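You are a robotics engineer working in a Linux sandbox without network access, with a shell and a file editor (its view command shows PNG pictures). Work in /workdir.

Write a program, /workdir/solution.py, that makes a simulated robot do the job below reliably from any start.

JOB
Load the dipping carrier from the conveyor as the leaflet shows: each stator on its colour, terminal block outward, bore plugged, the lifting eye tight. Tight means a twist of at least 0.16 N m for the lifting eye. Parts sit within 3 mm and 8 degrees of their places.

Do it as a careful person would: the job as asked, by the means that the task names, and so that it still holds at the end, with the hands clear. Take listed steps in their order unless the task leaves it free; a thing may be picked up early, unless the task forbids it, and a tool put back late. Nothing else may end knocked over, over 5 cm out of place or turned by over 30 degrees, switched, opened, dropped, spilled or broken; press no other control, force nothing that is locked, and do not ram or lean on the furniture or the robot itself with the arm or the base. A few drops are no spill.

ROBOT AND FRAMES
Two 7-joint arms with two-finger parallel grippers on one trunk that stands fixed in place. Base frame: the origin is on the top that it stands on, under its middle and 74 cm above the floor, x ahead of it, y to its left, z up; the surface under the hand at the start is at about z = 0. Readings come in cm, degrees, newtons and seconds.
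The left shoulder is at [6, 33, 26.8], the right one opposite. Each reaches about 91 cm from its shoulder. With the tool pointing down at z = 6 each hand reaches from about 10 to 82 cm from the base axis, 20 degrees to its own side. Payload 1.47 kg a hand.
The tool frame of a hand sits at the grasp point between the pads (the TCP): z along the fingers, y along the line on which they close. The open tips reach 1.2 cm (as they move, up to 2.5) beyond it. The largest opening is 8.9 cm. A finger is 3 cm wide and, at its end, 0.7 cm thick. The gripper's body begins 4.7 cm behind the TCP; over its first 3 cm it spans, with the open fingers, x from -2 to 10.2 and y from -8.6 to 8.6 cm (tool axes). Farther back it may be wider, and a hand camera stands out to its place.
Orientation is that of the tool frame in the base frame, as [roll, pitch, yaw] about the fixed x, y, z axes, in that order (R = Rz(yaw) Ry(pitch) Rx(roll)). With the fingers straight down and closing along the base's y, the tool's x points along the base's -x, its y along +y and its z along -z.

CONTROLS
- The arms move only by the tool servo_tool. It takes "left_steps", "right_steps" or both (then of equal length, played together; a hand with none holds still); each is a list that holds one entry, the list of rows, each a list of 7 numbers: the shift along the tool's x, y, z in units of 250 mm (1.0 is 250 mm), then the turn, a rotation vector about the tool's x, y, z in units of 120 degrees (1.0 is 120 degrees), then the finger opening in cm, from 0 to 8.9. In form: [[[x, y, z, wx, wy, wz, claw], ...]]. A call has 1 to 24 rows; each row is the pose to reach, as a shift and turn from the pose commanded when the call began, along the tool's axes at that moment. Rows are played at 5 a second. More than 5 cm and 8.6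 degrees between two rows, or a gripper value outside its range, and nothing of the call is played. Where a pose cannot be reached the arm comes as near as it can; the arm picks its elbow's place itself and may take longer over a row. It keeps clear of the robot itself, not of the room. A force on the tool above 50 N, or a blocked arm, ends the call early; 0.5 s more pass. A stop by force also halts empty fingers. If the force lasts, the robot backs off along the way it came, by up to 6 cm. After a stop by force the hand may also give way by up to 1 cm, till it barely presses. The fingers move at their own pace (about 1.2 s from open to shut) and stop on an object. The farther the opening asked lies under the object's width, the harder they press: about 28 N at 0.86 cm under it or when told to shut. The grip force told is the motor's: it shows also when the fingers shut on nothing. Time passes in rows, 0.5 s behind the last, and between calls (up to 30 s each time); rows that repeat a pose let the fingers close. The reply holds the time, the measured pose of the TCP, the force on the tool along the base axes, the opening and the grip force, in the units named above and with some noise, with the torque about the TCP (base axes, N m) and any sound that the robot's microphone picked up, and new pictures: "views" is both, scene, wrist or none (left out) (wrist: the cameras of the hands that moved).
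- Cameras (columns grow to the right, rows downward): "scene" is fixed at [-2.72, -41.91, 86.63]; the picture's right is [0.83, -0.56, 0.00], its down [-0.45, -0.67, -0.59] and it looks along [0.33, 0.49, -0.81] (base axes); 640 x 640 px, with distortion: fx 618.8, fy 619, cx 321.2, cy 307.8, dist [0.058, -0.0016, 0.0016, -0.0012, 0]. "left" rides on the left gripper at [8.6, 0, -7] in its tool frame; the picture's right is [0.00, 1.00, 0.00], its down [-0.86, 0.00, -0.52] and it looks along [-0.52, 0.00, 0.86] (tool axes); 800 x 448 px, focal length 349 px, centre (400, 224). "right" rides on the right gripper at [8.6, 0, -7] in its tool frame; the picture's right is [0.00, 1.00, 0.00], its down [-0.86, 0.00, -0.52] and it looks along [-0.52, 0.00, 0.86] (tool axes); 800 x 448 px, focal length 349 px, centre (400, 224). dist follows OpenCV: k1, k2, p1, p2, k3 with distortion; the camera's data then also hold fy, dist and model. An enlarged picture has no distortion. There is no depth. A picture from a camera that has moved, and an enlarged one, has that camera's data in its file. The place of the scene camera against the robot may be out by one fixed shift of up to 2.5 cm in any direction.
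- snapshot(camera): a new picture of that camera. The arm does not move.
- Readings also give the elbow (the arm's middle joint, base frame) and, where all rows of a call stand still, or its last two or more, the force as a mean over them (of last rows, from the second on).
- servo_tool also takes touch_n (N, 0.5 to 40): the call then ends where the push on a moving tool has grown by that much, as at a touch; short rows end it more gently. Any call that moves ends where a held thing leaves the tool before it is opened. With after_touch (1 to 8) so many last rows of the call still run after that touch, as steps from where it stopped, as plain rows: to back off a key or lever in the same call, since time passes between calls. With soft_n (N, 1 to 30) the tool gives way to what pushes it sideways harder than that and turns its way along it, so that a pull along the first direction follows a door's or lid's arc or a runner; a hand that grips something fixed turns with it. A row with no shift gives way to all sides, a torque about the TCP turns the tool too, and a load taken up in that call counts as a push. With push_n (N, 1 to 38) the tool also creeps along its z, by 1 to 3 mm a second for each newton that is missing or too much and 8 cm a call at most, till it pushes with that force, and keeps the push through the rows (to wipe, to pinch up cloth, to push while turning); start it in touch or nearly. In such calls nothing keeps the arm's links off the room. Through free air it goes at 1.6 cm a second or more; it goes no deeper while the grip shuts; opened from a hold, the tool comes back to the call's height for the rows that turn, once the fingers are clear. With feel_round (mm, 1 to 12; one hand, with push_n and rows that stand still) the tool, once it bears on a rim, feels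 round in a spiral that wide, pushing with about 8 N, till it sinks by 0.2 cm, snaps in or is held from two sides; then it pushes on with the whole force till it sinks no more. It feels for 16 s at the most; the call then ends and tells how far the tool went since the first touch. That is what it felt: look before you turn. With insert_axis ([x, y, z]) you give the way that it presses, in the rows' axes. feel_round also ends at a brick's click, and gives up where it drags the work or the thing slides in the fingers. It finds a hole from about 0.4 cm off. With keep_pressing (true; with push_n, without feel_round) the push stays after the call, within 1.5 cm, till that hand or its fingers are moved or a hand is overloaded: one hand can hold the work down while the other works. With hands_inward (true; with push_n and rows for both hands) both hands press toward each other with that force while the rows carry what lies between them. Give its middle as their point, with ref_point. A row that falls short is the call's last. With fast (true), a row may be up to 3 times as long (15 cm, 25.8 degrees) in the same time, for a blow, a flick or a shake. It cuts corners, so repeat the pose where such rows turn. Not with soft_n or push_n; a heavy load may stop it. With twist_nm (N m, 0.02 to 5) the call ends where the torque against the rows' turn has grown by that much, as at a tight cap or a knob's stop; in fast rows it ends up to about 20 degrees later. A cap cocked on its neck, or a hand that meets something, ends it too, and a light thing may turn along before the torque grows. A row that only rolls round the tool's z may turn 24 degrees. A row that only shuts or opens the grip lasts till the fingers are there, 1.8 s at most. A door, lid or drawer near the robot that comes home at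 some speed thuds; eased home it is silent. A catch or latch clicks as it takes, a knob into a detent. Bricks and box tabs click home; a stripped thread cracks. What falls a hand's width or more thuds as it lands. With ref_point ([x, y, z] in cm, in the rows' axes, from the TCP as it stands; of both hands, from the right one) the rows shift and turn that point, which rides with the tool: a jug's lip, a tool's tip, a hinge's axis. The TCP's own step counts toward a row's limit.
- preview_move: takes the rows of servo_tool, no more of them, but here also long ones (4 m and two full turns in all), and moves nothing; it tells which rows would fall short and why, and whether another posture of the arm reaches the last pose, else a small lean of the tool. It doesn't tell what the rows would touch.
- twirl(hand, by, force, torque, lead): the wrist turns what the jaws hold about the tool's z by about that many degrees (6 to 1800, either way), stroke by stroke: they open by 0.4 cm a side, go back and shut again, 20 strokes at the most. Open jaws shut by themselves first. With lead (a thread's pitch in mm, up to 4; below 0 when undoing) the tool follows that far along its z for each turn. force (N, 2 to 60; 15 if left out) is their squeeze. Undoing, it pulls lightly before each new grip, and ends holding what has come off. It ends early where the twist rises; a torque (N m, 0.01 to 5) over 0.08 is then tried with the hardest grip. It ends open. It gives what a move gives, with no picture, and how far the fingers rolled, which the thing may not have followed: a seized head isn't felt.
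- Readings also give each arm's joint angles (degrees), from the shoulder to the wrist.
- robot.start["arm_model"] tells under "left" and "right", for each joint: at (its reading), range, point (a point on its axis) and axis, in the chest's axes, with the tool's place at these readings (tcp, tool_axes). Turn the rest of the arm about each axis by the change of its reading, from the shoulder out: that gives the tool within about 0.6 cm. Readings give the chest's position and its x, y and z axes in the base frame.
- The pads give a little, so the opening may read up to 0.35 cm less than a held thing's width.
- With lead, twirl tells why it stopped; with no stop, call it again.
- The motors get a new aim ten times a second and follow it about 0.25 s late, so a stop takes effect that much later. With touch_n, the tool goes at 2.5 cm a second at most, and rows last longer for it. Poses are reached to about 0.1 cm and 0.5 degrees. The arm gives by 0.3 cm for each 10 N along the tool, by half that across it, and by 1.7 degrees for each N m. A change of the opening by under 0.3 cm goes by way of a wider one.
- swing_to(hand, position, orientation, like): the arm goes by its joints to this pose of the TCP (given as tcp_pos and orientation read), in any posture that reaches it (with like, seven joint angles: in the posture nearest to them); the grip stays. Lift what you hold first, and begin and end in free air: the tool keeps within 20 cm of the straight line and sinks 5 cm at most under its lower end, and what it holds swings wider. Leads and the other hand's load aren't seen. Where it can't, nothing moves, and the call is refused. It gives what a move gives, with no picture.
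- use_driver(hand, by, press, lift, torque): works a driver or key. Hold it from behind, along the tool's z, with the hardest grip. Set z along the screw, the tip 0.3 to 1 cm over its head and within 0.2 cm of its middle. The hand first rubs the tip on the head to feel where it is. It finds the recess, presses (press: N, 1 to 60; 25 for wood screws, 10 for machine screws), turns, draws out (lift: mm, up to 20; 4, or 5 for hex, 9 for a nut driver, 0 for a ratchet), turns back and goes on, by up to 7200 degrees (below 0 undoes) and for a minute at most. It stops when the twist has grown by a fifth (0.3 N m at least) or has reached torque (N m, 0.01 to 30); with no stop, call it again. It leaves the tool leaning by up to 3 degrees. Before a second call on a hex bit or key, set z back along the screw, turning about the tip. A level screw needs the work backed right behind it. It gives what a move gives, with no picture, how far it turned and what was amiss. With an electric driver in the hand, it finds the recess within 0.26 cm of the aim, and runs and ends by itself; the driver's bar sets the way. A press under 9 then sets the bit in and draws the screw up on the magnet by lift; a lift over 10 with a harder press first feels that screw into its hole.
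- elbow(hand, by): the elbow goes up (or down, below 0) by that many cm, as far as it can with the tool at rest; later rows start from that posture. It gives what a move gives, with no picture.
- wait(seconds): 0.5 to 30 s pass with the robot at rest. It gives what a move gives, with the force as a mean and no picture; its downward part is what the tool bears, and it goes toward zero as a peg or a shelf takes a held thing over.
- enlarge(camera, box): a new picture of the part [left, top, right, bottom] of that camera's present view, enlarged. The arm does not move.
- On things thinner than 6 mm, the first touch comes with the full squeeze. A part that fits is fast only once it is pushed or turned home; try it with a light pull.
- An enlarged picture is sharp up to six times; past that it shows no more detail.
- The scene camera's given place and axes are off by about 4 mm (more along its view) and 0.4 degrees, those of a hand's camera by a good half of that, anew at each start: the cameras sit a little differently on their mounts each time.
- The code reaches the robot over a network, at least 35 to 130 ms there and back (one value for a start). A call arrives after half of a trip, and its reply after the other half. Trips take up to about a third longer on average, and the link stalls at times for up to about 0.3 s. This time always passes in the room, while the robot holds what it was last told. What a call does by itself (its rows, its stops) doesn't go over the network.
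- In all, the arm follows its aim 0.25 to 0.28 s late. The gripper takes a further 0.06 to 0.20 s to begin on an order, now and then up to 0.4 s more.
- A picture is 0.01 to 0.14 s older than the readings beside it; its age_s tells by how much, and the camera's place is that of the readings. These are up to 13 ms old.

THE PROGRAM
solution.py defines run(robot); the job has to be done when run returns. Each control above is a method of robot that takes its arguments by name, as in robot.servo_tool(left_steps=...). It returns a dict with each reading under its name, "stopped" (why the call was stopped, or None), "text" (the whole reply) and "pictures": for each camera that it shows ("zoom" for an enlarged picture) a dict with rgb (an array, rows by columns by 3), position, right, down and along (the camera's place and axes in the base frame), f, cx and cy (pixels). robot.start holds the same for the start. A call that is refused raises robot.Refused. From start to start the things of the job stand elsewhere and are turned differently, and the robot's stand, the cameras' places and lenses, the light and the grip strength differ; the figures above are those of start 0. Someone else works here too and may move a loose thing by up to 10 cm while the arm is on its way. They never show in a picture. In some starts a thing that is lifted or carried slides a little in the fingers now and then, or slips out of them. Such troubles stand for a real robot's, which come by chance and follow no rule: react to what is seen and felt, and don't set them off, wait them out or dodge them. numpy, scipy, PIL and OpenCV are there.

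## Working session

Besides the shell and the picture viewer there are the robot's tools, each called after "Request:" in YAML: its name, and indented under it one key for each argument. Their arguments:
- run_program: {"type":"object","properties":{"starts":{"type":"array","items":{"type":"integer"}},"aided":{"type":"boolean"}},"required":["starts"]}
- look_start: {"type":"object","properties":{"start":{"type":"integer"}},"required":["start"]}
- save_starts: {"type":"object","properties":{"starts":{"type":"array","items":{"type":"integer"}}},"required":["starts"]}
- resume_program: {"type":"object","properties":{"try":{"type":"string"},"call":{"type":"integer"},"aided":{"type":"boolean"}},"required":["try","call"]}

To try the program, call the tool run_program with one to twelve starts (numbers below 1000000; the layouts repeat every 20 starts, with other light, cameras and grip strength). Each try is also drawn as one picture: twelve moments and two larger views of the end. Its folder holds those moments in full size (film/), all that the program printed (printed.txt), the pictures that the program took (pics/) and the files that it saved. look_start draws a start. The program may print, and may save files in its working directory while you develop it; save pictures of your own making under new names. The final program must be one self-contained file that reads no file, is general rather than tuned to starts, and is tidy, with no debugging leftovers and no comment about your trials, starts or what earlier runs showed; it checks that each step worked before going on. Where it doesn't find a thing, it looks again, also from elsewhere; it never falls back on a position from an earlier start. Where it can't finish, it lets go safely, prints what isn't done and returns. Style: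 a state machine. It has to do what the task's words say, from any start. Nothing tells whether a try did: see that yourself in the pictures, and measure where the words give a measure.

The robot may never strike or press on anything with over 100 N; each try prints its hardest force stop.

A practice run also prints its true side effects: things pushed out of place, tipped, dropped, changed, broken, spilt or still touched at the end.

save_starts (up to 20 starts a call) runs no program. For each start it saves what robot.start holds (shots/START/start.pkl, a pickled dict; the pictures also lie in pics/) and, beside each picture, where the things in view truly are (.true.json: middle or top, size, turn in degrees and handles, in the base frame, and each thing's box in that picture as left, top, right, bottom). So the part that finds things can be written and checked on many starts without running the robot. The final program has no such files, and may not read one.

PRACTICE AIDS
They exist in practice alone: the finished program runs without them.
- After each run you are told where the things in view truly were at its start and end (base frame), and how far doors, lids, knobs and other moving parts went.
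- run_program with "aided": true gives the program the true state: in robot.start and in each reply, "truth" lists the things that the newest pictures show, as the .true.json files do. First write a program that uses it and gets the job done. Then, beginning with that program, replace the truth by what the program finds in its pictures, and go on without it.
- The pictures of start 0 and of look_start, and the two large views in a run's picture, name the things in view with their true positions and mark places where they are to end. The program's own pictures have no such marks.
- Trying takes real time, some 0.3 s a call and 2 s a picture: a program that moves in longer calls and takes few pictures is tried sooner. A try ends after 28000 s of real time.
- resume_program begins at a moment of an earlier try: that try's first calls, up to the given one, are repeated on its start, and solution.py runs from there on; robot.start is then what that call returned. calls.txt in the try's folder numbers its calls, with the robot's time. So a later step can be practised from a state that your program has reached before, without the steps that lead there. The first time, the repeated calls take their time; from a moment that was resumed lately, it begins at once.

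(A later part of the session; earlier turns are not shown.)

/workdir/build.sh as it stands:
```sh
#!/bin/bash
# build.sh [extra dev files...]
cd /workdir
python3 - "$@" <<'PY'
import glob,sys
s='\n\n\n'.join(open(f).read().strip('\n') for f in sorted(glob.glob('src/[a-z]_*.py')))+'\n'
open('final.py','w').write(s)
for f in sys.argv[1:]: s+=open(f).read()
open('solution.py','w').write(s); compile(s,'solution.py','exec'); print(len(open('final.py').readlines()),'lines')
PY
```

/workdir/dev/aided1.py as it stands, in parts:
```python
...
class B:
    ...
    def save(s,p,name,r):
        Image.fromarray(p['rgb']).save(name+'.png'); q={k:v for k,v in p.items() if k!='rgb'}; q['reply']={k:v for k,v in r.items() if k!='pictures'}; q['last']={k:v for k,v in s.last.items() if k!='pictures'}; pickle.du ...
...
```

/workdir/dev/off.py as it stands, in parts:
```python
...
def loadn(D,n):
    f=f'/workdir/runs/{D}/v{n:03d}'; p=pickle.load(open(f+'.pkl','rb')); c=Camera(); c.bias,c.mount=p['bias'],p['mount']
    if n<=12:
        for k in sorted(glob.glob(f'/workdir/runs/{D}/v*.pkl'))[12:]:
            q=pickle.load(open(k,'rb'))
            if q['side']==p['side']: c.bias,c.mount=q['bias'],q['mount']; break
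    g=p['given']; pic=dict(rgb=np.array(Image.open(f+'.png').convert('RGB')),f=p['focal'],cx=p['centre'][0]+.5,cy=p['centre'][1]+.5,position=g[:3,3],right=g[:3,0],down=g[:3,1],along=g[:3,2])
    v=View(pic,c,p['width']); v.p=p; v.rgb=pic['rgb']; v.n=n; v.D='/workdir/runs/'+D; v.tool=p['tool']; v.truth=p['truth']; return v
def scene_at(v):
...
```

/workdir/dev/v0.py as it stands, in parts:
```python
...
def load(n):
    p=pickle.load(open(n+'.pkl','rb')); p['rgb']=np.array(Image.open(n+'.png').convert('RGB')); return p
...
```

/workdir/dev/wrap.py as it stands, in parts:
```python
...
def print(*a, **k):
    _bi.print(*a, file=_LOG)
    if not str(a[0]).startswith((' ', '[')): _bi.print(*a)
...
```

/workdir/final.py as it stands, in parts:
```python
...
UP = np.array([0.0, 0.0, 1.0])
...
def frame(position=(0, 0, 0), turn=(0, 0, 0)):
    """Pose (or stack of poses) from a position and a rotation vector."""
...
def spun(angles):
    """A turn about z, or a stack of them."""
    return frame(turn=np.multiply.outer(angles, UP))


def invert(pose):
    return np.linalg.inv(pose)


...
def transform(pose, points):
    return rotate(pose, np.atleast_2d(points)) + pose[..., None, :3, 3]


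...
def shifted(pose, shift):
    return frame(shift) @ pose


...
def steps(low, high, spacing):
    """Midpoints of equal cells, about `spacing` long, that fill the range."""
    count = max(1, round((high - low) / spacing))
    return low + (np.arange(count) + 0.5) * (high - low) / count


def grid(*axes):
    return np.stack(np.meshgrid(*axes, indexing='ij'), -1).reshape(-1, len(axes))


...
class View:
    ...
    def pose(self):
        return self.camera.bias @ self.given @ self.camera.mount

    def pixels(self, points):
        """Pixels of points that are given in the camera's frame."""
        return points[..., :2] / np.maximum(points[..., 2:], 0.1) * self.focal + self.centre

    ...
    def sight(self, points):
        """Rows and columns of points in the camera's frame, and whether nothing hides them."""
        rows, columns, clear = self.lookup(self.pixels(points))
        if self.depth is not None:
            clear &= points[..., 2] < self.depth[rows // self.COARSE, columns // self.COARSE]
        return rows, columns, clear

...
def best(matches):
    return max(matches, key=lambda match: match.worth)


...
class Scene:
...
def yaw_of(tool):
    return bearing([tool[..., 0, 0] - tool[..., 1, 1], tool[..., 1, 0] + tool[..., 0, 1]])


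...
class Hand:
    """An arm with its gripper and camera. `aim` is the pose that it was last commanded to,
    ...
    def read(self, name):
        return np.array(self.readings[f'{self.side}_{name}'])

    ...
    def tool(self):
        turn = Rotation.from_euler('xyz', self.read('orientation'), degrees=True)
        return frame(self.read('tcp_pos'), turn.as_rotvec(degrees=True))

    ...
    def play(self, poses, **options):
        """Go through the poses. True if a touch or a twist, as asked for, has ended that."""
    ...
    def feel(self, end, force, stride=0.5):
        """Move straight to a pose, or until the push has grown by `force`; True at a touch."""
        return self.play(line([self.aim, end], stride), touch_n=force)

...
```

```bash
cd /workdir; for s in 18 3; do grep -A9 TESTMOVE runs/021_start$s/log.txt | grep -E "TESTMOVE|ok |NO |^[a-z]" | cut -c1-150; echo; done; ./build.sh; cp final.py dev/final_021.py
```

```text
    TESTMOVE carrier (33.04,-0.02,0.00) yaw 0.0 tilt 0.0 (36.48,-6.29,0.00) yaw 12.0 tilt 0.0
    NO carrier (33.82,-1.45,0.00) yaw 2.4 tilt 0.0 c0.55 e0.15 s0.7 | err [ 0.81 -1.45 -0.05] yaw -90.0 tilt 0
insert: the carrier is not where it was
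    TESTMOVE plug (24.66,-26.62,0.00) yaw 118.6 tilt 0.0 (28.48,-32.60,0.00) yaw 125.6 tilt 0.0
    NO plug (28.48,-32.60,0.00) yaw 125.6 tilt 0.0 c0.00 e0.01 s1.0 | err [ 3.78 -6.01 -0.02] yaw 156.0 tilt 0
    TESTMOVE plug (41.43,-30.49,0.00) yaw 27.8 tilt 0.0 (45.27,-35.47,0.00) yaw 5.0 tilt 0.0
    NO plug (43.55,-35.13,0.00) yaw 5.0 tilt 0.0 c0.00 e0.02 s1.0 | err [ 2.15 -4.63 -0.02] yaw 153.0 tilt 0
    TESTMOVE carrier (32.99,0.03,0.00) yaw -0.0 tilt 0.0 (36.27,-6.79,0.00) yaw 17.8 tilt 0.0
    NO yellow stator (32.60,-13.80,0.70) yaw -116.8 tilt 0.0 c0.00 e0.04 s0.6 | err [ 4.4  -9.   -0.02] yaw -135.0 tilt 0
insert: the yellow stator is not where it was
    TESTMOVE lifting eye (39.02,-22.44,0.00) yaw 0.5 tilt 0.0 (39.76,-20.21,0.00) yaw 3.1 tilt 0.0
    ok lifting eye (39.02,-22.40,0.00) yaw 1.0 tilt 0.0 c0.67 e0.63 s0.9 | err [ 0.01  0.   -0.07] yaw 1.0 tilt 0
    ok lifting eye (38.94,-22.39,0.00) yaw -0.2 tilt 0.0 c0.65 e0.76 s1.0 | err [-0.07  0.01 -0.07] yaw 1.0 tilt 0
    TESTMOVE carrier (33.00,0.03,-0.00) yaw -0.1 tilt 0.0 (36.06,0.66,-0.00) yaw 21.2 tilt 0.0
    ok carrier (33.00,-0.01,0.00) yaw 0.0 tilt 0.0 c0.45 e0.68 s0.5 | err [-0.   -0.01 -0.05] yaw -90.0 tilt 0
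    ok carrier (32.99,0.01,-0.00) yaw -0.0 tilt 0.0 c0.68 e0.88 s0.4 | err [-0.01  0.01 -0.05] yaw -90.0 tilt 0

    TESTMOVE carrier (27.96,-4.99,0.00) yaw 0.2 tilt 0.0 (33.11,-9.74,0.00) yaw -11.1 tilt 0.0
    NO carrier (28.74,-7.61,0.00) yaw -1.8 tilt 0.0 c0.46 e0.04 s0.3 | err [ 0.74 -2.61 -0.05] yaw -90.0 tilt 0
insert: the carrier is not where it was
    TESTMOVE plug (26.99,-25.27,0.00) yaw 125.8 tilt 0.0 (33.84,-32.10,0.00) yaw 134.5 tilt 0.0
    NO plug (33.69,-33.73,0.00) yaw 134.5 tilt 0.0 c0.00 e0.01 s1.0 | err [ 6.69 -8.54 -0.02] yaw -162.0 tilt 0
    TESTMOVE carrier (28.02,-5.01,0.00) yaw 0.1 tilt 0.0 (23.01,-11.00,0.00) yaw -14.5 tilt 0.0
    NO blue stator (26.95,-18.19,0.70) yaw -59.9 tilt 0.0 c0.00 e0.03 s0.7 | err [-5.96 -8.29 -0.02] yaw -45.0 tilt 0
insert: the blue stator is not where it was
    TESTMOVE plug (47.94,-37.01,0.00) yaw 40.8 tilt 0.0 (49.99,-33.59,0.00) yaw 54.9 tilt 0.0
    NO plug (49.50,-35.20,0.00) yaw 54.9 tilt 0.0 c0.29 e-0.02 s1.0 | err [ 1.6   1.8  -0.02] yaw 116.0 tilt 0
    TESTMOVE lifting eye (27.85,-49.05,0.00) yaw 111.4 tilt 0.0 (30.99,-44.50,0.00) yaw 143.1 tilt 0.0
    NO lifting eye (29.09,-47.21,0.00) yaw 116.7 tilt 0.0 c0.17 e0.01 s1.0 | err [ 1.29  1.77 -0.07] yaw 112.0 tilt 0
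    TESTMOVE carrier (27.98,-4.99,0.00) yaw -0.0 tilt 0.0 (30.31,-8.14,0.00) yaw 13.7 tilt 0.0
    ok carrier (27.98,-4.99,0.00) yaw 0.0 tilt 0.0 c0.39 e0.75 s0.5 | err [-0.02  0.01 -0.05] yaw -90.0 tilt 0
    ok carrier (28.00,-5.00,0.00) yaw 0.1 tilt 0.0 c0.70 e0.90 s0.5 | err [-0.    0.   -0.05] yaw -90.0 tilt 0

1726 lines
```

Request:
run_program:
  starts: [100,101,102,103,104,105,106,107,108,109]

```text
start 100: the program ran to its end; ended at 607 s after 339 calls; force stops 0; side effects: none; picture: runs/022_start100/film.png
truly, at the start (base frame, cm): blue-banded stator middle [25.0, 16.5, 9.4], turned 90.0 degrees; red-banded stator middle [25.0, 25.4, 9.4], turned -90.0 degrees; green-banded stator middle [25.0, 34.2, 9.4], turned 0.0 degrees; yellow-banded stator middle [25.0, 43.1, 9.4], turned -180.0 degrees; masking plug middle [23.3, -32.2, 3.6], turned -44.0 degrees; masking plug middle [5.9, -21.4, 3.6], turned -134.0 degrees; masking plug middle [20.1, -24.7, 3.6], turned 164.0 degrees; masking plug middle [32.9, -22.6, 3.6], turned 112.0 degrees; lifting eye middle [12.5, -20.6, 2.8], turned -109.0 degrees; leaflet middle [51.1, -6.1, 13.3], turned -95.0 degrees; small pallet middle [25.0, 16.5, 6.8], turned -90.0 degrees; small pallet middle [25.0, 25.4, 6.8], turned -90.0 degrees; dipping carrier middle [23.0, -5.0, 5.0], turned -90.0 degrees; small pallet middle [25.0, 34.2, 6.8], turned -90.0 degrees
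truly, at the end (base frame, cm): blue-banded stator middle [27.9, -9.8, 3.8], turned -46.0 degrees; red-banded stator middle [18.3, -0.3, 3.8], turned 135.0 degrees; green-banded stator middle [27.8, -0.1, 3.8], turned 45.0 degrees; yellow-banded stator middle [18.3, -9.8, 3.8], turned -136.0 degrees; masking plug middle [18.4, -9.8, 4.3], turned 5.0 degrees; masking plug middle [27.9, -9.8, 4.3], turned -82.0 degrees; masking plug middle [27.8, -0.1, 4.3], turned -178.0 degrees; masking plug middle [18.3, -0.3, 4.3], turned -132.0 degrees; lifting eye middle [23.1, -5.0, 11.6], turned -70.0 degrees; small pallet middle [25.0, 43.1, 6.8], turned -90.0 degrees; small pallet middle [24.9, 34.2, 6.8], turned -90.0 degrees; small pallet middle [25.0, 25.4, 6.8], turned -90.0 degrees
The carrier is loaded.

start 101: the program ran to its end; ended at 629 s after 356 calls; force stops 0; side effects: none; picture: runs/022_start101/film.png
truly, at the start (base frame, cm): blue-banded stator middle [25.0, 26.5, 9.4], turned 90.0 degrees; red-banded stator middle [25.0, 35.4, 9.4], turned -90.0 degrees; green-banded stator middle [25.0, 44.2, 9.4], turned 0.0 degrees; yellow-banded stator middle [25.0, 53.1, 9.4], turned -180.0 degrees; masking plug middle [23.9, -16.0, 3.6], turned 150.0 degrees; masking plug middle [28.4, -9.7, 3.6], turned -179.0 degrees; masking plug middle [24.1, -29.4, 3.6], turned -5.0 degrees; masking plug middle [13.1, -14.7, 3.6], turned 53.0 degrees; lifting eye middle [35.9, -25.6, 2.8], turned -174.0 degrees; small pallet middle [25.0, 26.5, 6.8], turned -90.0 degrees; leaflet middle [50.7, 4.5, 13.3], turned -86.0 degrees; small pallet middle [25.0, 35.4, 6.8], turned -90.0 degrees; small pallet middle [25.0, 44.2, 6.8], turned -90.0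 degrees; dipping carrier middle [23.0, 5.0, 5.0], turned -90.0 degrees; small pallet middle [25.0, 53.1, 6.8], turned -90.0 degrees
truly, at the end (base frame, cm): blue-banded stator middle [27.8, 0.2, 3.8], turned -45.0 degrees; red-banded stator middle [18.2, 9.8, 3.8], turned 135.0 degrees; green-banded stator middle [27.8, 9.8, 3.8], turned 45.0 degrees; yellow-banded stator middle [18.2, 0.1, 3.8], turned -135.0 degrees; masking plug middle [27.8, 9.8, 4.3], turned 143.0 degrees; masking plug middle [18.2, 9.9, 4.3], turned -88.0 degrees; masking plug middle [18.3, 0.1, 4.3], turned 33.0 degrees; masking plug middle [27.7, 0.2, 4.3], turned 122.0 degrees; lifting eye middle [23.0, 5.0, 11.6], turned -102.0 degrees; small pallet middle [25.0, 53.0, 6.8], turned -90.0 degrees; small pallet middle [25.0, 44.2, 6.8], turned -90.0 degrees; small pallet middle [25.0, 35.4, 6.8], turned -90.0 degrees; small pallet middle [25.0, 26.5, 6.8], turned -90.0 degrees
carry: the plug has left the fingers
The lifting eye has slid in the fingers.
The carrier is loaded.

start 102: the program ran to its end; ended at 603 s after 339 calls; force stops 0; side effects: none; picture: runs/022_start102/film.png
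truly, at the start (base frame, cm): blue-banded stator middle [30.0, 36.5, 9.4], turned 90.0 degrees; red-banded stator middle [30.0, 45.4, 9.4], turned -90.0 degrees; green-banded stator middle [30.0, 54.2, 9.4], turned 0.0 degrees; yellow-banded stator middle [30.0, 63.1, 9.4], turned -180.0 degrees; masking plug middle [32.9, -11.8, 3.6], turned -5.0 degrees; masking plug middle [7.1, -14.3, 3.6], turned -34.0 degrees; masking plug middle [36.4, -1.6, 3.6], turned -115.0 degrees; lifting eye middle [18.9, -24.2, 2.8], turned -176.0 degrees; leaflet middle [54.2, 8.1, 13.3], turned -86.0 degrees; small pallet middle [30.0, 45.4, 6.8], turned -90.0 degrees; small pallet middle [30.0, 54.2, 6.8], turned -90.0 degrees; small pallet middle [30.0, 36.5, 6.8], turned -90.0 degrees; small pallet middle [30.0, 63.1, 6.8], turned -90.0 degrees; dipping carrier middle [28.0, 15.0, 5.0], turned -90.0 degrees
truly, at the end (base frame, cm): blue-banded stator middle [32.8, 10.2, 3.8], turned -45.0 degrees; red-banded stator middle [23.2, 19.8, 3.8], turned 135.0 degrees; green-banded stator middle [32.9, 19.8, 3.8], turned 45.0 degrees; yellow-banded stator middle [23.1, 10.2, 3.8], turned -135.0 degrees; masking plug middle [32.8, 19.8, 4.3], turned -14.0 degrees; masking plug middle [23.0, 10.1, 4.3], turned 2.0 degrees; masking plug middle [32.8, 10.2, 4.3], turned 34.0 degrees; masking plug middle [23.1, 19.8, 4.3], turned -117.0 degrees; lifting eye middle [28.0, 15.0, 11.6], turned -70.0 degrees; small pallet middle [29.9, 54.2, 6.8], turned -90.0 degrees; small pallet middle [29.9, 63.0, 6.8], turned -90.0 degrees; small pallet middle [30.0, 45.4, 6.8], turned -90.0 degrees; small pallet middle [30.0, 36.5, 6.8], turned -90.0 degrees
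The carrier is loaded.

start 103: the program ran to its end; ended at 991 s after 564 calls; force stops 0; side effects: none; picture: runs/022_start103/film.png
truly, at the start (base frame, cm): blue-banded stator middle [30.0, 16.5, 9.4], turned 90.0 degrees; red-banded stator middle [30.0, 25.3, 9.4], turned -90.0 degrees; green-banded stator middle [30.0, 34.2, 9.4], turned 0.0 degrees; yellow-banded stator middle [30.0, 43.1, 9.4], turned 180.0 degrees; masking plug middle [26.9, -25.3, 3.6], turned -162.0 degrees; masking plug middle [37.1, -22.2, 3.6], turned 39.0 degrees; masking plug middle [47.9, -37.0, 3.6], turned 116.0 degrees; masking plug middle [20.0, -38.2, 3.6], turned -32.0 degrees; lifting eye middle [27.8, -49.0, 2.8], turned 112.0 degrees; leaflet middle [53.5, -5.2, 13.3], turned -90.0 degrees; small pallet middle [30.0, 16.5, 6.8], turned -90.0 degrees; dipping carrier middle [28.0, -5.0, 5.0], turned -90.0 degrees; small pallet middle [30.0, 25.3, 6.8], turned -90.0 degrees; small pallet middle [30.0, 34.2, 6.8], turned -90.0 degrees
truly, at the end (base frame, cm): blue-banded stator middle [32.9, -9.8, 3.8], turned -45.0 degrees; red-banded stator middle [23.3, -0.1, 3.8], turned 135.0 degrees; green-banded stator middle [32.8, -0.2, 3.8], turned 46.0 degrees; yellow-banded stator middle [23.2, -9.8, 3.8], turned -135.0 degrees; masking plug middle [32.7, -0.2, 4.3], turned 28.0 degrees; masking plug middle [23.2, -0.2, 4.3], turned 156.0 degrees; masking plug middle [23.1, -9.8, 4.3], turned 19.0 degrees; masking plug middle [32.9, -9.9, 4.3], turned -62.0 degrees; lifting eye middle [28.0, -5.0, 11.6], turned -114.0 degrees; small pallet middle [29.9, 43.0, 6.8], turned -90.0 degrees; small pallet middle [30.0, 34.2, 6.8], turned -90.0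 degrees; small pallet middle [30.0, 25.4, 6.8], turned -90.0 degrees
carry: the blue stator has left the fingers
insert: the blue stator has left the fingers
The red stator has slid in the fingers.
carry: the plug has left the fingers
carry: the plug has left the fingers
set_aside: the plug has left the fingers
The lifting eye has slid in the fingers.
The carrier is loaded.

start 104: the program ran to its end; ended at 593 s after 324 calls; force stops 0; side effects: none; picture: runs/022_start104/film.png
truly, at the start (base frame, cm): blue-banded stator middle [25.0, 26.5, 9.4], turned 90.0 degrees; red-banded stator middle [25.0, 35.3, 9.4], turned -90.0 degrees; green-banded stator middle [25.0, 44.2, 9.4], turned 0.0 degrees; yellow-banded stator middle [25.0, 53.1, 9.4], turned 180.0 degrees; masking plug middle [27.8, -25.1, 3.6], turned -173.0 degrees; masking plug middle [40.6, -8.9, 3.6], turned 14.0 degrees; masking plug middle [35.2, -16.0, 3.6], turned 119.0 degrees; masking plug middle [13.8, -15.7, 3.6], turned 79.0 degrees; lifting eye middle [1.0, -16.3, 2.8], turned 22.0 degrees; leaflet middle [52.8, 17.8, 13.3], turned -98.0 degrees; small pallet middle [25.0, 26.5, 6.8], turned -90.0 degrees; small pallet middle [25.0, 35.3, 6.8], turned -90.0 degrees; small pallet middle [25.0, 44.2, 6.8], turned -90.0 degrees; dipping carrier middle [23.0, 5.0, 5.0], turned -90.0 degrees; small pallet middle [25.0, 53.1, 6.8], turned -90.0 degrees
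truly, at the end (base frame, cm): blue-banded stator middle [27.8, 0.1, 3.8], turned -45.0 degrees; red-banded stator middle [18.2, 9.8, 3.8], turned 135.0 degrees; green-banded stator middle [27.9, 9.8, 3.8], turned 45.0 degrees; yellow-banded stator middle [18.3, 0.2, 3.8], turned -135.0 degrees; masking plug middle [27.8, 0.1, 4.3], turned -66.0 degrees; masking plug middle [18.3, 9.8, 4.3], turned 20.0 degrees; masking plug middle [18.3, 0.2, 4.3], turned 140.0 degrees; masking plug middle [27.9, 9.8, 4.3], turned 58.0 degrees; lifting eye middle [23.0, 5.0, 11.6], turned 109.0 degrees; small pallet middle [24.9, 53.0, 6.8], turned -90.0 degrees; small pallet middle [25.0, 44.2, 6.8], turned -90.0 degrees; small pallet middle [25.0, 35.3, 6.8], turned -90.0 degrees; small pallet middle [25.0, 26.5, 6.8], turned -90.0 degrees
The carrier is loaded.

start 105: the program ran to its end; ended at 666 s after 368 calls; force stops 0; side effects: none; picture: runs/022_start105/film.png
truly, at the start (base frame, cm): blue-banded stator middle [30.0, 16.5, 9.4], turned 90.0 degrees; red-banded stator middle [30.0, 25.3, 9.4], turned -90.0 degrees; green-banded stator middle [30.0, 34.2, 9.4], turned 0.0 degrees; yellow-banded stator middle [30.0, 43.1, 9.4], turned 180.0 degrees; masking plug middle [34.5, -27.0, 3.6], turned -37.0 degrees; masking plug middle [20.0, -24.2, 3.6], turned 142.0 degrees; masking plug middle [26.2, -38.4, 3.6], turned 162.0 degrees; lifting eye middle [25.9, -24.5, 2.8], turned -59.0 degrees; small pallet middle [30.0, 16.5, 6.8], turned -90.0 degrees; small pallet middle [30.0, 25.3, 6.8], turned -90.0 degrees; leaflet middle [56.6, -9.5, 13.3], turned -91.0 degrees; dipping carrier middle [28.0, -5.0, 5.0], turned -90.0 degrees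; small pallet middle [30.0, 34.2, 6.8], turned -90.0 degrees; small pallet middle [30.0, 43.1, 6.8], turned -90.0 degrees
truly, at the end (base frame, cm): blue-banded stator middle [32.9, -9.9, 3.8], turned -45.0 degrees; red-banded stator middle [23.2, -0.1, 3.8], turned 135.0 degrees; green-banded stator middle [32.8, -0.2, 3.8], turned 46.0 degrees; yellow-banded stator middle [23.2, -9.7, 3.8], turned -135.0 degrees; masking plug middle [23.2, -0.1, 4.3], turned 80.0 degrees; masking plug middle [32.7, -0.1, 4.3], turned 155.0 degrees; masking plug middle [32.9, -9.8, 4.3], turned -162.0 degrees; masking plug middle [23.1, -9.8, 4.3], turned -136.0 degrees; lifting eye middle [28.0, -5.0, 11.6], turned 111.0 degrees; small pallet middle [30.0, 43.0, 6.8], turned -90.0 degrees; small pallet middle [30.0, 34.2, 6.8], turned -90.0 degrees; small pallet middle [30.0, 25.3, 6.8], turned -90.0 degrees
carry: the blue stator has left the fingers
The plug has slid in the fingers.
The carrier is loaded.

start 106: the program ran to its end; ended at 604 s after 341 calls; force stops 0; side effects: none; picture: runs/022_start106/film.png
truly, at the start (base frame, cm): blue-banded stator middle [30.0, 16.5, 9.4], turned 90.0 degrees; red-banded stator middle [30.0, 25.4, 9.4], turned -90.0 degrees; green-banded stator middle [30.0, 34.2, 9.4], turned 0.0 degrees; yellow-banded stator middle [30.0, 43.1, 9.4], turned -180.0 degrees; masking plug middle [20.9, -33.1, 3.6], turned -25.0 degrees; masking plug middle [23.2, -24.1, 3.6], turned 87.0 degrees; masking plug middle [32.8, -21.7, 3.6], turned -8.0 degrees; masking plug middle [34.7, -30.0, 3.6], turned -133.0 degrees; lifting eye middle [9.3, -21.1, 2.8], turned 49.0 degrees; small pallet middle [30.0, 16.5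, 6.8], turned -90.0 degrees; leaflet middle [53.4, 0.9, 13.3], turned -89.0 degrees; small pallet middle [30.0, 25.4, 6.8], turned -90.0 degrees; small pallet middle [30.0, 34.2, 6.8], turned -90.0 degrees; dipping carrier middle [28.0, -5.0, 5.0], turned -90.0 degrees; small pallet middle [30.0, 43.1, 6.8], turned -90.0 degrees
truly, at the end (base frame, cm): blue-banded stator middle [32.8, -9.8, 3.8], turned -45.0 degrees; red-banded stator middle [23.1, -0.2, 3.8], turned 136.0 degrees; green-banded stator middle [32.8, -0.2, 3.8], turned 44.0 degrees; yellow-banded stator middle [23.2, -9.7, 3.8], turned -135.0 degrees; masking plug middle [32.8, -9.8, 4.3], turned -71.0 degrees; masking plug middle [32.7, -0.2, 4.3], turned 107.0 degrees; masking plug middle [23.1, -0.3, 4.3], turned 100.0 degrees; masking plug middle [23.3, -9.7, 4.3], turned -100.0 degrees; lifting eye middle [28.0, -5.0, 11.6], turned 108.0 degrees; small pallet middle [29.9, 43.0, 6.8], turned -90.0 degrees; small pallet middle [30.0, 34.2, 6.8], turned -90.0 degrees; small pallet middle [30.0, 25.4, 6.8], turned -90.0 degrees
The carrier is loaded.

start 107: the program ran to its end; ended at 599 s after 329 calls; force stops 0; side effects: none; picture: runs/022_start107/film.png
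truly, at the start (base frame, cm): blue-banded stator middle [25.0, 21.5, 9.4], turned 90.0 degrees; red-banded stator middle [25.0, 30.4, 9.4], turned -90.0 degrees; green-banded stator middle [25.0, 39.2, 9.4], turned 0.0 degrees; yellow-banded stator middle [25.0, 48.1, 9.4], turned -180.0 degrees; masking plug middle [4.3, -21.1, 3.6], turned -75.0 degrees; masking plug middle [17.5, -15.1, 3.6], turned -105.0 degrees; masking plug middle [5.7, -12.4, 3.6], turned -143.0 degrees; masking plug middle [25.2, -29.7, 3.6], turned 113.0 degrees; lifting eye middle [21.4, -21.8, 2.8], turned -117.0 degrees; small pallet middle [25.0, 21.5, 6.8], turned -90.0 degrees; leaflet middle [51.3, -6.4, 13.3], turned -77.0 degrees; small pallet middle [25.0, 30.4, 6.8], turned -90.0 degrees; small pallet middle [25.0, 39.2, 6.8], turned -90.0 degrees; dipping carrier middle [23.0, 0.0, 5.0], turned -90.0 degrees; small pallet middle [25.0, 48.1, 6.8], turned -90.0 degrees
truly, at the end (base frame, cm): blue-banded stator middle [27.8, -4.8, 3.8], turned -45.0 degrees; red-banded stator middle [18.2, 4.9, 3.8], turned 135.0 degrees; green-banded stator middle [27.8, 4.9, 3.8], turned 45.0 degrees; yellow-banded stator middle [18.2, -4.8, 3.8], turned -135.0 degrees; masking plug middle [18.1, 4.9, 4.3], turned -39.0 degrees; masking plug middle [27.9, 4.9, 4.3], turned -112.0 degrees; masking plug middle [27.8, -4.8, 4.3], turned -65.0 degrees; masking plug middle [18.3, -4.9, 4.3], turned 147.0 degrees; lifting eye middle [23.0, 0.0, 11.6], turned -108.0 degrees; small pallet middle [25.0, 48.1, 6.8], turned -90.0 degrees; small pallet middle [25.0, 39.2, 6.8], turned -90.0 degrees; small pallet middle [25.0, 30.4, 6.8], turned -90.0 degrees; small pallet middle [24.9, 21.6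, 6.8], turned -90.0 degrees
The carrier is loaded.

start 108: the program ran to its end; ended at 650 s after 359 calls; force stops 0; side effects: none; picture: runs/022_start108/film.png
truly, at the start (base frame, cm): blue-banded stator middle [35.0, 21.5, 9.4], turned 90.0 degrees; red-banded stator middle [35.0, 30.4, 9.4], turned -90.0 degrees; green-banded stator middle [35.0, 39.2, 9.4], turned 0.0 degrees; yellow-banded stator middle [35.0, 48.1, 9.4], turned -180.0 degrees; masking plug middle [34.8, -19.1, 3.6], turned -20.0 degrees; masking plug middle [26.3, -16.6, 3.6], turned -149.0 degrees; masking plug middle [18.0, -30.8, 3.6], turned 126.0 degrees; masking plug middle [18.8, -15.0, 3.6], turned 104.0 degrees; lifting eye middle [35.7, -30.1, 2.8], turned 1.0 degrees; small pallet middle [35.0, 21.5, 6.8], turned -90.0 degrees; leaflet middle [64.4, 3.1, 13.3], turned -89.0 degrees; dipping carrier middle [33.0, 0.0, 5.0], turned -90.0 degrees; small pallet middle [35.0, 30.4, 6.8], turned -90.0 degrees; small pallet middle [35.0, 39.2, 6.8], turned -90.0 degrees
truly, at the end (base frame, cm): blue-banded stator middle [37.8, -4.9, 3.8], turned -45.0 degrees; red-banded stator middle [28.1, 4.8, 3.8], turned 135.0 degrees; green-banded stator middle [37.8, 4.8, 3.8], turned 46.0 degrees; yellow-banded stator middle [28.3, -4.8, 3.8], turned -135.0 degrees; masking plug middle [28.2, 4.7, 4.3], turned 81.0 degrees; masking plug middle [37.8, 4.8, 4.3], turned -140.0 degrees; masking plug middle [28.3, -4.8, 4.3], turned 168.0 degrees; masking plug middle [37.8, -4.9, 4.3], turned 10.0 degrees; lifting eye middle [33.0, 0.0, 11.6], turned 111.0 degrees; small pallet middle [34.9, 48.0, 6.8], turned -90.0 degrees; small pallet middle [35.0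, 39.2, 6.8], turned -90.0 degrees; small pallet middle [35.0, 30.4, 6.8], turned -90.0 degrees; small pallet middle [35.0, 21.5, 6.8], turned -90.0 degrees
carry: the red stator has left the fingers
The yellow stator has slid in the fingers.
insert: the plug has left the fingers
The carrier is loaded.

start 109: the program ran to its end; ended at 862 s after 483 calls; force stops 0; side effects: none; picture: runs/022_start109/film.png
truly, at the start (base frame, cm): blue-banded stator middle [30.0, 16.5, 9.4], turned 90.0 degrees; red-banded stator middle [30.0, 25.4, 9.4], turned -90.0 degrees; green-banded stator middle [30.0, 34.2, 9.4], turned 0.0 degrees; yellow-banded stator middle [30.0, 43.1, 9.4], turned -180.0 degrees; masking plug middle [24.0, -26.4, 3.6], turned -25.0 degrees; masking plug middle [38.8, -46.2, 3.6], turned 49.0 degrees; masking plug middle [26.2, -35.9, 3.6], turned -2.0 degrees; masking plug middle [44.9, -23.2, 3.6], turned -168.0 degrees; lifting eye middle [3.1, -10.7, 2.8], turned 135.0 degrees; small pallet middle [30.0, 16.5, 6.8], turned -90.0 degrees; small pallet middle [30.0, 25.4, 6.8], turned -90.0 degrees; leaflet middle [59.4, -3.6, 13.3], turned -87.0 degrees; dipping carrier middle [28.0, -5.0, 5.0], turned -90.0 degrees; small pallet middle [30.0, 34.2, 6.8], turned -90.0 degrees
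truly, at the end (base frame, cm): blue-banded stator middle [32.9, -9.9, 3.8], turned -45.0 degrees; red-banded stator middle [23.3, -0.2, 3.8], turned 135.0 degrees; green-banded stator middle [32.8, -0.2, 3.8], turned 42.0 degrees; yellow-banded stator middle [23.1, -9.8, 3.8], turned -135.0 degrees; masking plug middle [32.8, -0.2, 4.3], turned -9.0 degrees; masking plug middle [23.1, -9.8, 4.3], turned 94.0 degrees; masking plug middle [32.9, -9.9, 4.3], turned -39.0 degrees; masking plug middle [23.2, -0.2, 4.3], turned 77.0 degrees; lifting eye middle [28.0, -5.0, 11.6], turned -93.0 degrees; small pallet middle [30.0, 43.0, 6.8], turned -90.0 degrees; small pallet middle [30.0, 34.2, 6.8], turned -90.0 degrees; small pallet middle [30.0, 25.4, 6.8], turned -90.0 degrees
The green stator has slid in the fingers.
The green stator has slid in the fingers.
The yellow stator has slid in the fingers.
carry: the plug has left the fingers
carry: the plug has left the fingers
The carrier is loaded.
```

```bash
cd /workdir; ls runs/022_start103 runs/022_start103/pics | head -20; tail -8 runs/022_start103/calls.txt; cat > dev/t13.py <<'E'
exec(open('/workdir/dev/off.py').read())
out=[]
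for D in ('018_start13','018_start17','018_start30','021_start3'):
    sc=scene_at(loadn(D,14)); T=sc.leaflet.pose@frame(turn=(0,-62,0)); best=None
    for n in range(1,45):
        v=loadn(D,n); P=transform(invert(v.pose)@T,np.array([[30,21,0],[30,-21,0],[0,-21,0],[0,21,0.]]))
        G=transform(invert(v.pose)@T,grid(steps(0,25,2),steps(-21,21,2),[0])); px=v.pixels(P)
        s=v.sight(G)[2].mean()**6*cv2.contourArea(px.astype(np.float32))*(P[:,2].min()>3)
        if best is None or s>best[0]: best=(s,v,px)
    H=cv2.getPerspectiveTransform(best[2].astype(np.float32),np.float32([[0,0],[700,0],[700,500],[0,500]]))
    out.append(cv2.warpPerspective(best[1].rgb,H,(700,500),flags=cv2.INTER_CUBIC))
Image.fromarray(np.vstack([np.hstack(out[:2]),np.hstack(out[2:])])).save('/workdir/pics/m.png')
E
python3 dev/t13.py; ls pics | head -40
```

```text
runs/022_start103:
calls.txt
film
film.png
pics
printed.txt
solution.py

runs/022_start103/pics:
000_left.json
000_left.png
000_right.json
000_right.png
000_scene.json
000_scene.png
013_right.json
013_right.png
017_right.json
017_right.png
020_right.json
557 974.9 s preview_move
558 979.3 s servo_tool
559 979.3 s snapshot
560 979.4 s preview_move
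561 983.8 s servo_tool
562 983.9 s snapshot
563 986.8 s preview_move
564 991.0 s servo_tool
a.png
b.png
c.png
f0.png
f1.7.png
f5.4.png
f8.png
m.png
m0.png
m1.png
m2.png
m3.png
o.png
```

View /workdir/pics/m.png

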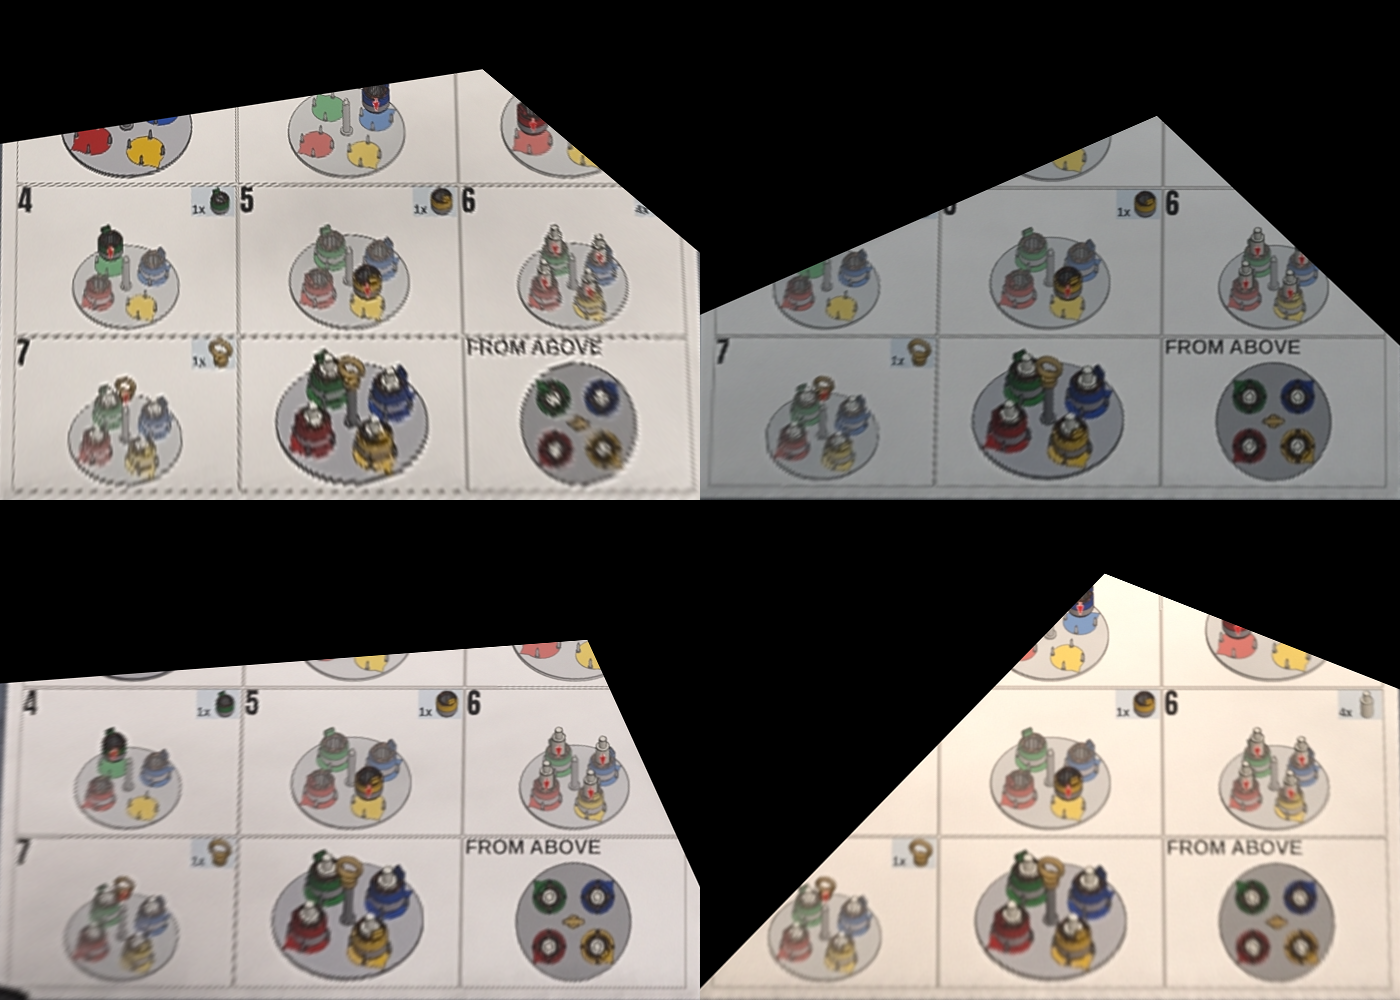

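View /workdir/runs/022_start103/film.png

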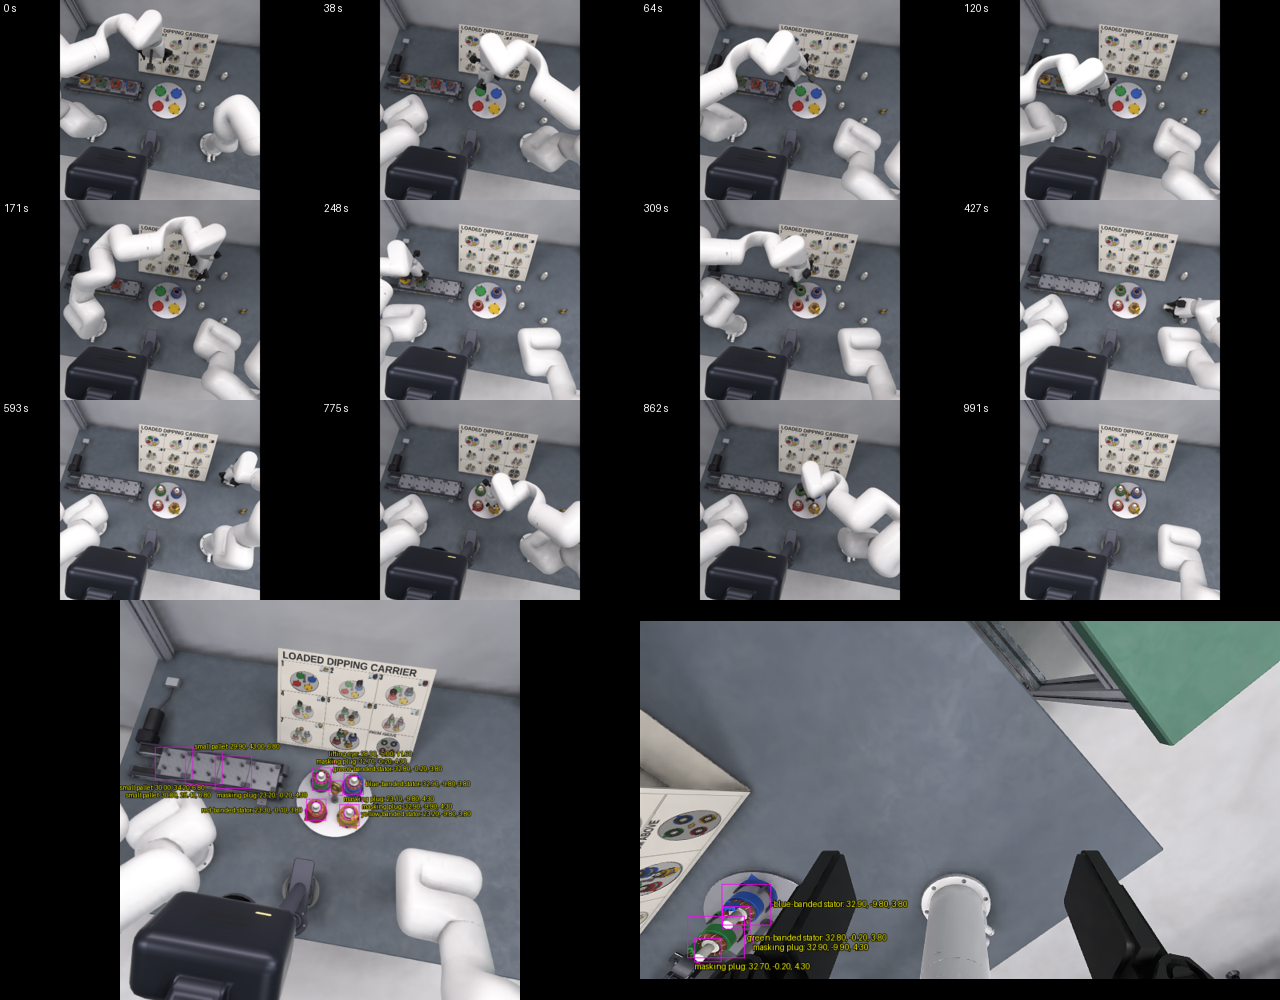

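```bash
cd /workdir; cat > dev/t14.py <<'E'
import glob,re,pickle,sys
for D in sorted(sum([glob.glob('/workdir/runs/'+a) for a in sys.argv[1:]],[])):
    try: T=open(D+'/log.txt').read()
    except: continue
    if 'TIGHTEN' not in T: continue
    i=T.rindex('INSERT lifting'); T=T[i:]
    m=re.findall(r'view (\d+) (\w+) \[.*?\] yaw (\S+)',T); n=int(m[1][0])
    tr=lambda n:[t['yaw'] for t in pickle.load(open(f'{D}/v{n:03d}.pkl','rb'))['truth'] if 'eye' in t['name']]
    z=re.findall(r'stop: .*?\[\S+, \S+, (\S+)\]',T)
    tw=re.findall(r'twist (\S+) yaw (\S+) z (\S+)',T)
    print(D[14:],m[1][1],'start',tr(n),'end',tr(int(m[-1][0])),'slid' if 'slid' in T else '','z',z[:3],[(round(float(a),2),round(float(b))) for a,b,c in tw][-6:])
E
python3 dev/t14.py '01[2-8]_*' '021*'
```

```text
012_start0 right start [-72.0] end [-91.0]  z ['14.07', '13.6', '13.18'] [(0.2, 101), (0.23, 98), (0.26, 95), (0.27, 92), (0.28, 89)]
012_start3 right start [-72.0] end [-72.0]  z ['13.66', '13.57', '13.16'] [(0.19, 119), (0.26, 116), (0.24, 113), (0.27, 110), (0.6, 108)]
012_start7 right start [-72.0] end [-65.0]  z ['13.62', '13.54', '13.14'] [(0.21, 118), (0.28, 115)]
012_start8 right start [108.0] end [112.0]  z ['13.74', '13.67', '13.22'] [(0.21, 118), (0.24, 115), (0.29, 112)]
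014_start11 right start [-72.0] end [-68.0]  z ['13.86', '13.79', '13.4'] [(0.22, 121), (0.23, 118), (0.25, 114), (0.29, 112)]
014_start16 right start [-72.0] end [-68.0]  z ['13.69', '13.63', '13.28'] [(0.2, 118), (0.25, 115), (0.3, 112)]
014_start19 right start [108.0] end [111.0]  z ['13.65', '13.6', '13.12'] [(0.21, 120), (0.2, 117), (0.25, 114), (0.29, 111)]
014_start2 right start [-72.0] end [-89.0]  z ['13.95', '13.53', '13.12'] [(0.22, 100), (0.24, 97), (0.26, 94), (0.3, 91)]
014_start4 right start [108.0] end [70.0]  z ['14.09', '13.58', '13.09'] [(0.17, 83), (0.22, 80), (0.23, 77), (0.26, 74), (0.26, 71), (0.84, 69)]
015_start10 right start [-72.0] end [171.0]  z ['14.24', '13.65', '13.29'] [(0.21, 174), (0.28, 171)]
015_start12 right start [-72.0] end [-68.0]  z ['13.74', '13.67', '13.25'] [(0.21, 118), (0.23, 115), (0.28, 112)]
015_start19 right start [108.0] end [6.0]  z ['14.19', '14.2', '13.59'] [(0.61, -175)]
015_start9 right start [-72.0] end [-71.0]  z ['13.73', '13.66', '13.25'] [(0.24, 118), (0.23, 115), (0.27, 112), (0.29, 108)]
017_start1 right start [-72.0] end [-67.0]  z ['13.73', '13.68', '13.18'] [(0.21, 119), (0.24, 116), (0.28, 113)]
018_start13 right start [108.0] end [112.0]  z ['13.55', '13.48', '13.11'] [(0.24, 118), (0.23, 115), (0.28, 112)]
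018_start14 right start [108.0] end [112.0]  z ['13.69', '13.64', '13.23'] [(0.23, 118), (0.24, 115), (0.28, 112)]
018_start15 right start [-72.0] end [-72.0]  z ['13.59', '13.54', '13.14'] [(0.25, 118), (0.25, 115), (0.25, 112), (0.27, 109), (0.8, 107)]
018_start17 right start [-72.0] end [-71.0]  z ['13.66', '13.59', '13.26'] [(0.17, 121), (0.22, 118), (0.24, 115), (0.26, 112), (0.28, 109)]
018_start18 right start [108.0] end [108.0]  z ['13.72', '13.65', '13.27'] [(0.16, 121), (0.21, 118), (0.25, 115), (0.27, 112), (0.27, 109), (0.8, 107)]
018_start26 right start [108.0] end [109.0]  z ['13.68', '13.63', '13.24'] [(0.23, 118), (0.24, 115), (0.27, 112), (0.28, 109)]
018_start30 right start [-72.0] end [-92.0]  z ['14.12', '13.68', '13.34'] [(0.18, 101), (0.23, 98), (0.25, 95), (0.26, 92), (0.26, 89), (0.75, 87)]
018_start32 right start [108.0] end [92.0]  z ['14.02', '13.62', '13.17'] [(0.18, 104), (0.21, 101), (0.26, 98), (0.27, 95), (0.27, 92), (0.8, 90)]
021_start18 right start [141.0] end [145.0]  z ['13.65', '13.6', '13.13'] [(0.18, 154), (0.19, 151), (0.22, 148), (0.29, 145)]
021_start3 right start [-72.0] end [-70.0]  z ['13.66', '13.58', '13.17'] [(0.18, 122), (0.21, 118), (0.24, 115), (0.26, 113), (0.29, 110)]
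```

```bash
cd /workdir && cat > dev/x_wig.py <<'E'


def run(robot):
    h = Hand(robot, 'right', Scene()); h.opening = 0; a = h.aim
    print(h.tool[:3, 3], yaw_of(h.tool))
    for k in range(3):
        h.play(h.aim @ spun(np.array([4, 4, -4, -4, 0, 0])), push_n=4)
        print(h.tool[:3, 3], round(yaw_of(h.tool), 1), h.read('force'))
    print('caught', h.feel(shifted(h.aim, 0.6 * UP), 5, 0.15), h.tool[:3, 3])
E
./build.sh dev/x_wig.py
```

```text
1726 lines
```

Request:
resume_program:
  try: "018_start30"
  call: 239
  aided: true

```text
start 30: the program ran to its end; ended at 404 s after 4 calls; force stops 0; side effects: lifting eye is still touched; picture: runs/023_start30/film.png
truly, at the start (base frame, cm): blue-banded stator middle [35.0, 21.5, 9.4], turned 90.0 degrees; red-banded stator middle [35.0, 30.4, 9.4], turned -90.0 degrees; green-banded stator middle [35.0, 39.2, 9.4], turned 0.0 degrees; yellow-banded stator middle [35.0, 48.1, 9.4], turned -180.0 degrees; masking plug middle [13.4, -15.5, 3.6], turned -45.0 degrees; masking plug middle [36.8, -34.7, 3.6], turned -16.0 degrees; masking plug middle [32.9, -18.9, 3.6], turned -103.0 degrees; lifting eye middle [46.2, -23.9, 2.8], turned -120.0 degrees; leaflet middle [56.5, 11.5, 13.3], turned -92.0 degrees; small pallet middle [35.0, 21.5, 6.8], turned -90.0 degrees; small pallet middle [35.0, 30.4, 6.8], turned -90.0 degrees; dipping carrier middle [33.0, 0.0, 5.0], turned -90.0 degrees; small pallet middle [35.0, 39.2, 6.8], turned -90.0 degrees; small pallet middle [35.0, 48.1, 6.8], turned -90.0 degrees
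truly, at the end (base frame, cm): blue-banded stator middle [37.9, -4.9, 3.8], turned -45.0 degrees; red-banded stator middle [28.2, 4.7, 3.8], turned 135.0 degrees; green-banded stator middle [37.8, 4.9, 3.8], turned 46.0 degrees; yellow-banded stator middle [28.3, -4.8, 3.8], turned -135.0 degrees; masking plug middle [28.2, 4.7, 4.3], turned 8.0 degrees; masking plug middle [37.9, -4.9, 4.3], turned -156.0 degrees; masking plug middle [28.3, -4.7, 4.3], turned 33.0 degrees; masking plug middle [37.8, 4.9, 4.3], turned -95.0 degrees; lifting eye middle [32.9, 0.0, 12.5], turned -72.0 degrees; dipping carrier middle [33.0, 0.0, 5.0], turned -90.0 degrees; small pallet middle [35.0, 21.5, 6.8], turned -90.0 degrees; leaflet middle [56.5, 11.5, 13.3], turned -92.0 degrees; small pallet middle [35.0, 48.1, 6.8], turned -90.0 degrees; small pallet middle [35.0, 30.4, 6.8], turned -90.0 degrees; small pallet middle [35.0, 39.2, 6.8], turned -90.0 degrees
[3.305e+01 1.000e-02 1.412e+01] 107.89982546685329
[33.03  0.04 13.72] 108.3 [-2.  -2.5  4.3]
[3.303e+01 3.000e-02 1.372e+01] 108.2 [-0.3 -1.5  2.1]
[3.303e+01 2.000e-02 1.372e+01] 108.3 [-1.4 -1.7  3.3]
caught False [32.94 -0.04 14.14]
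```

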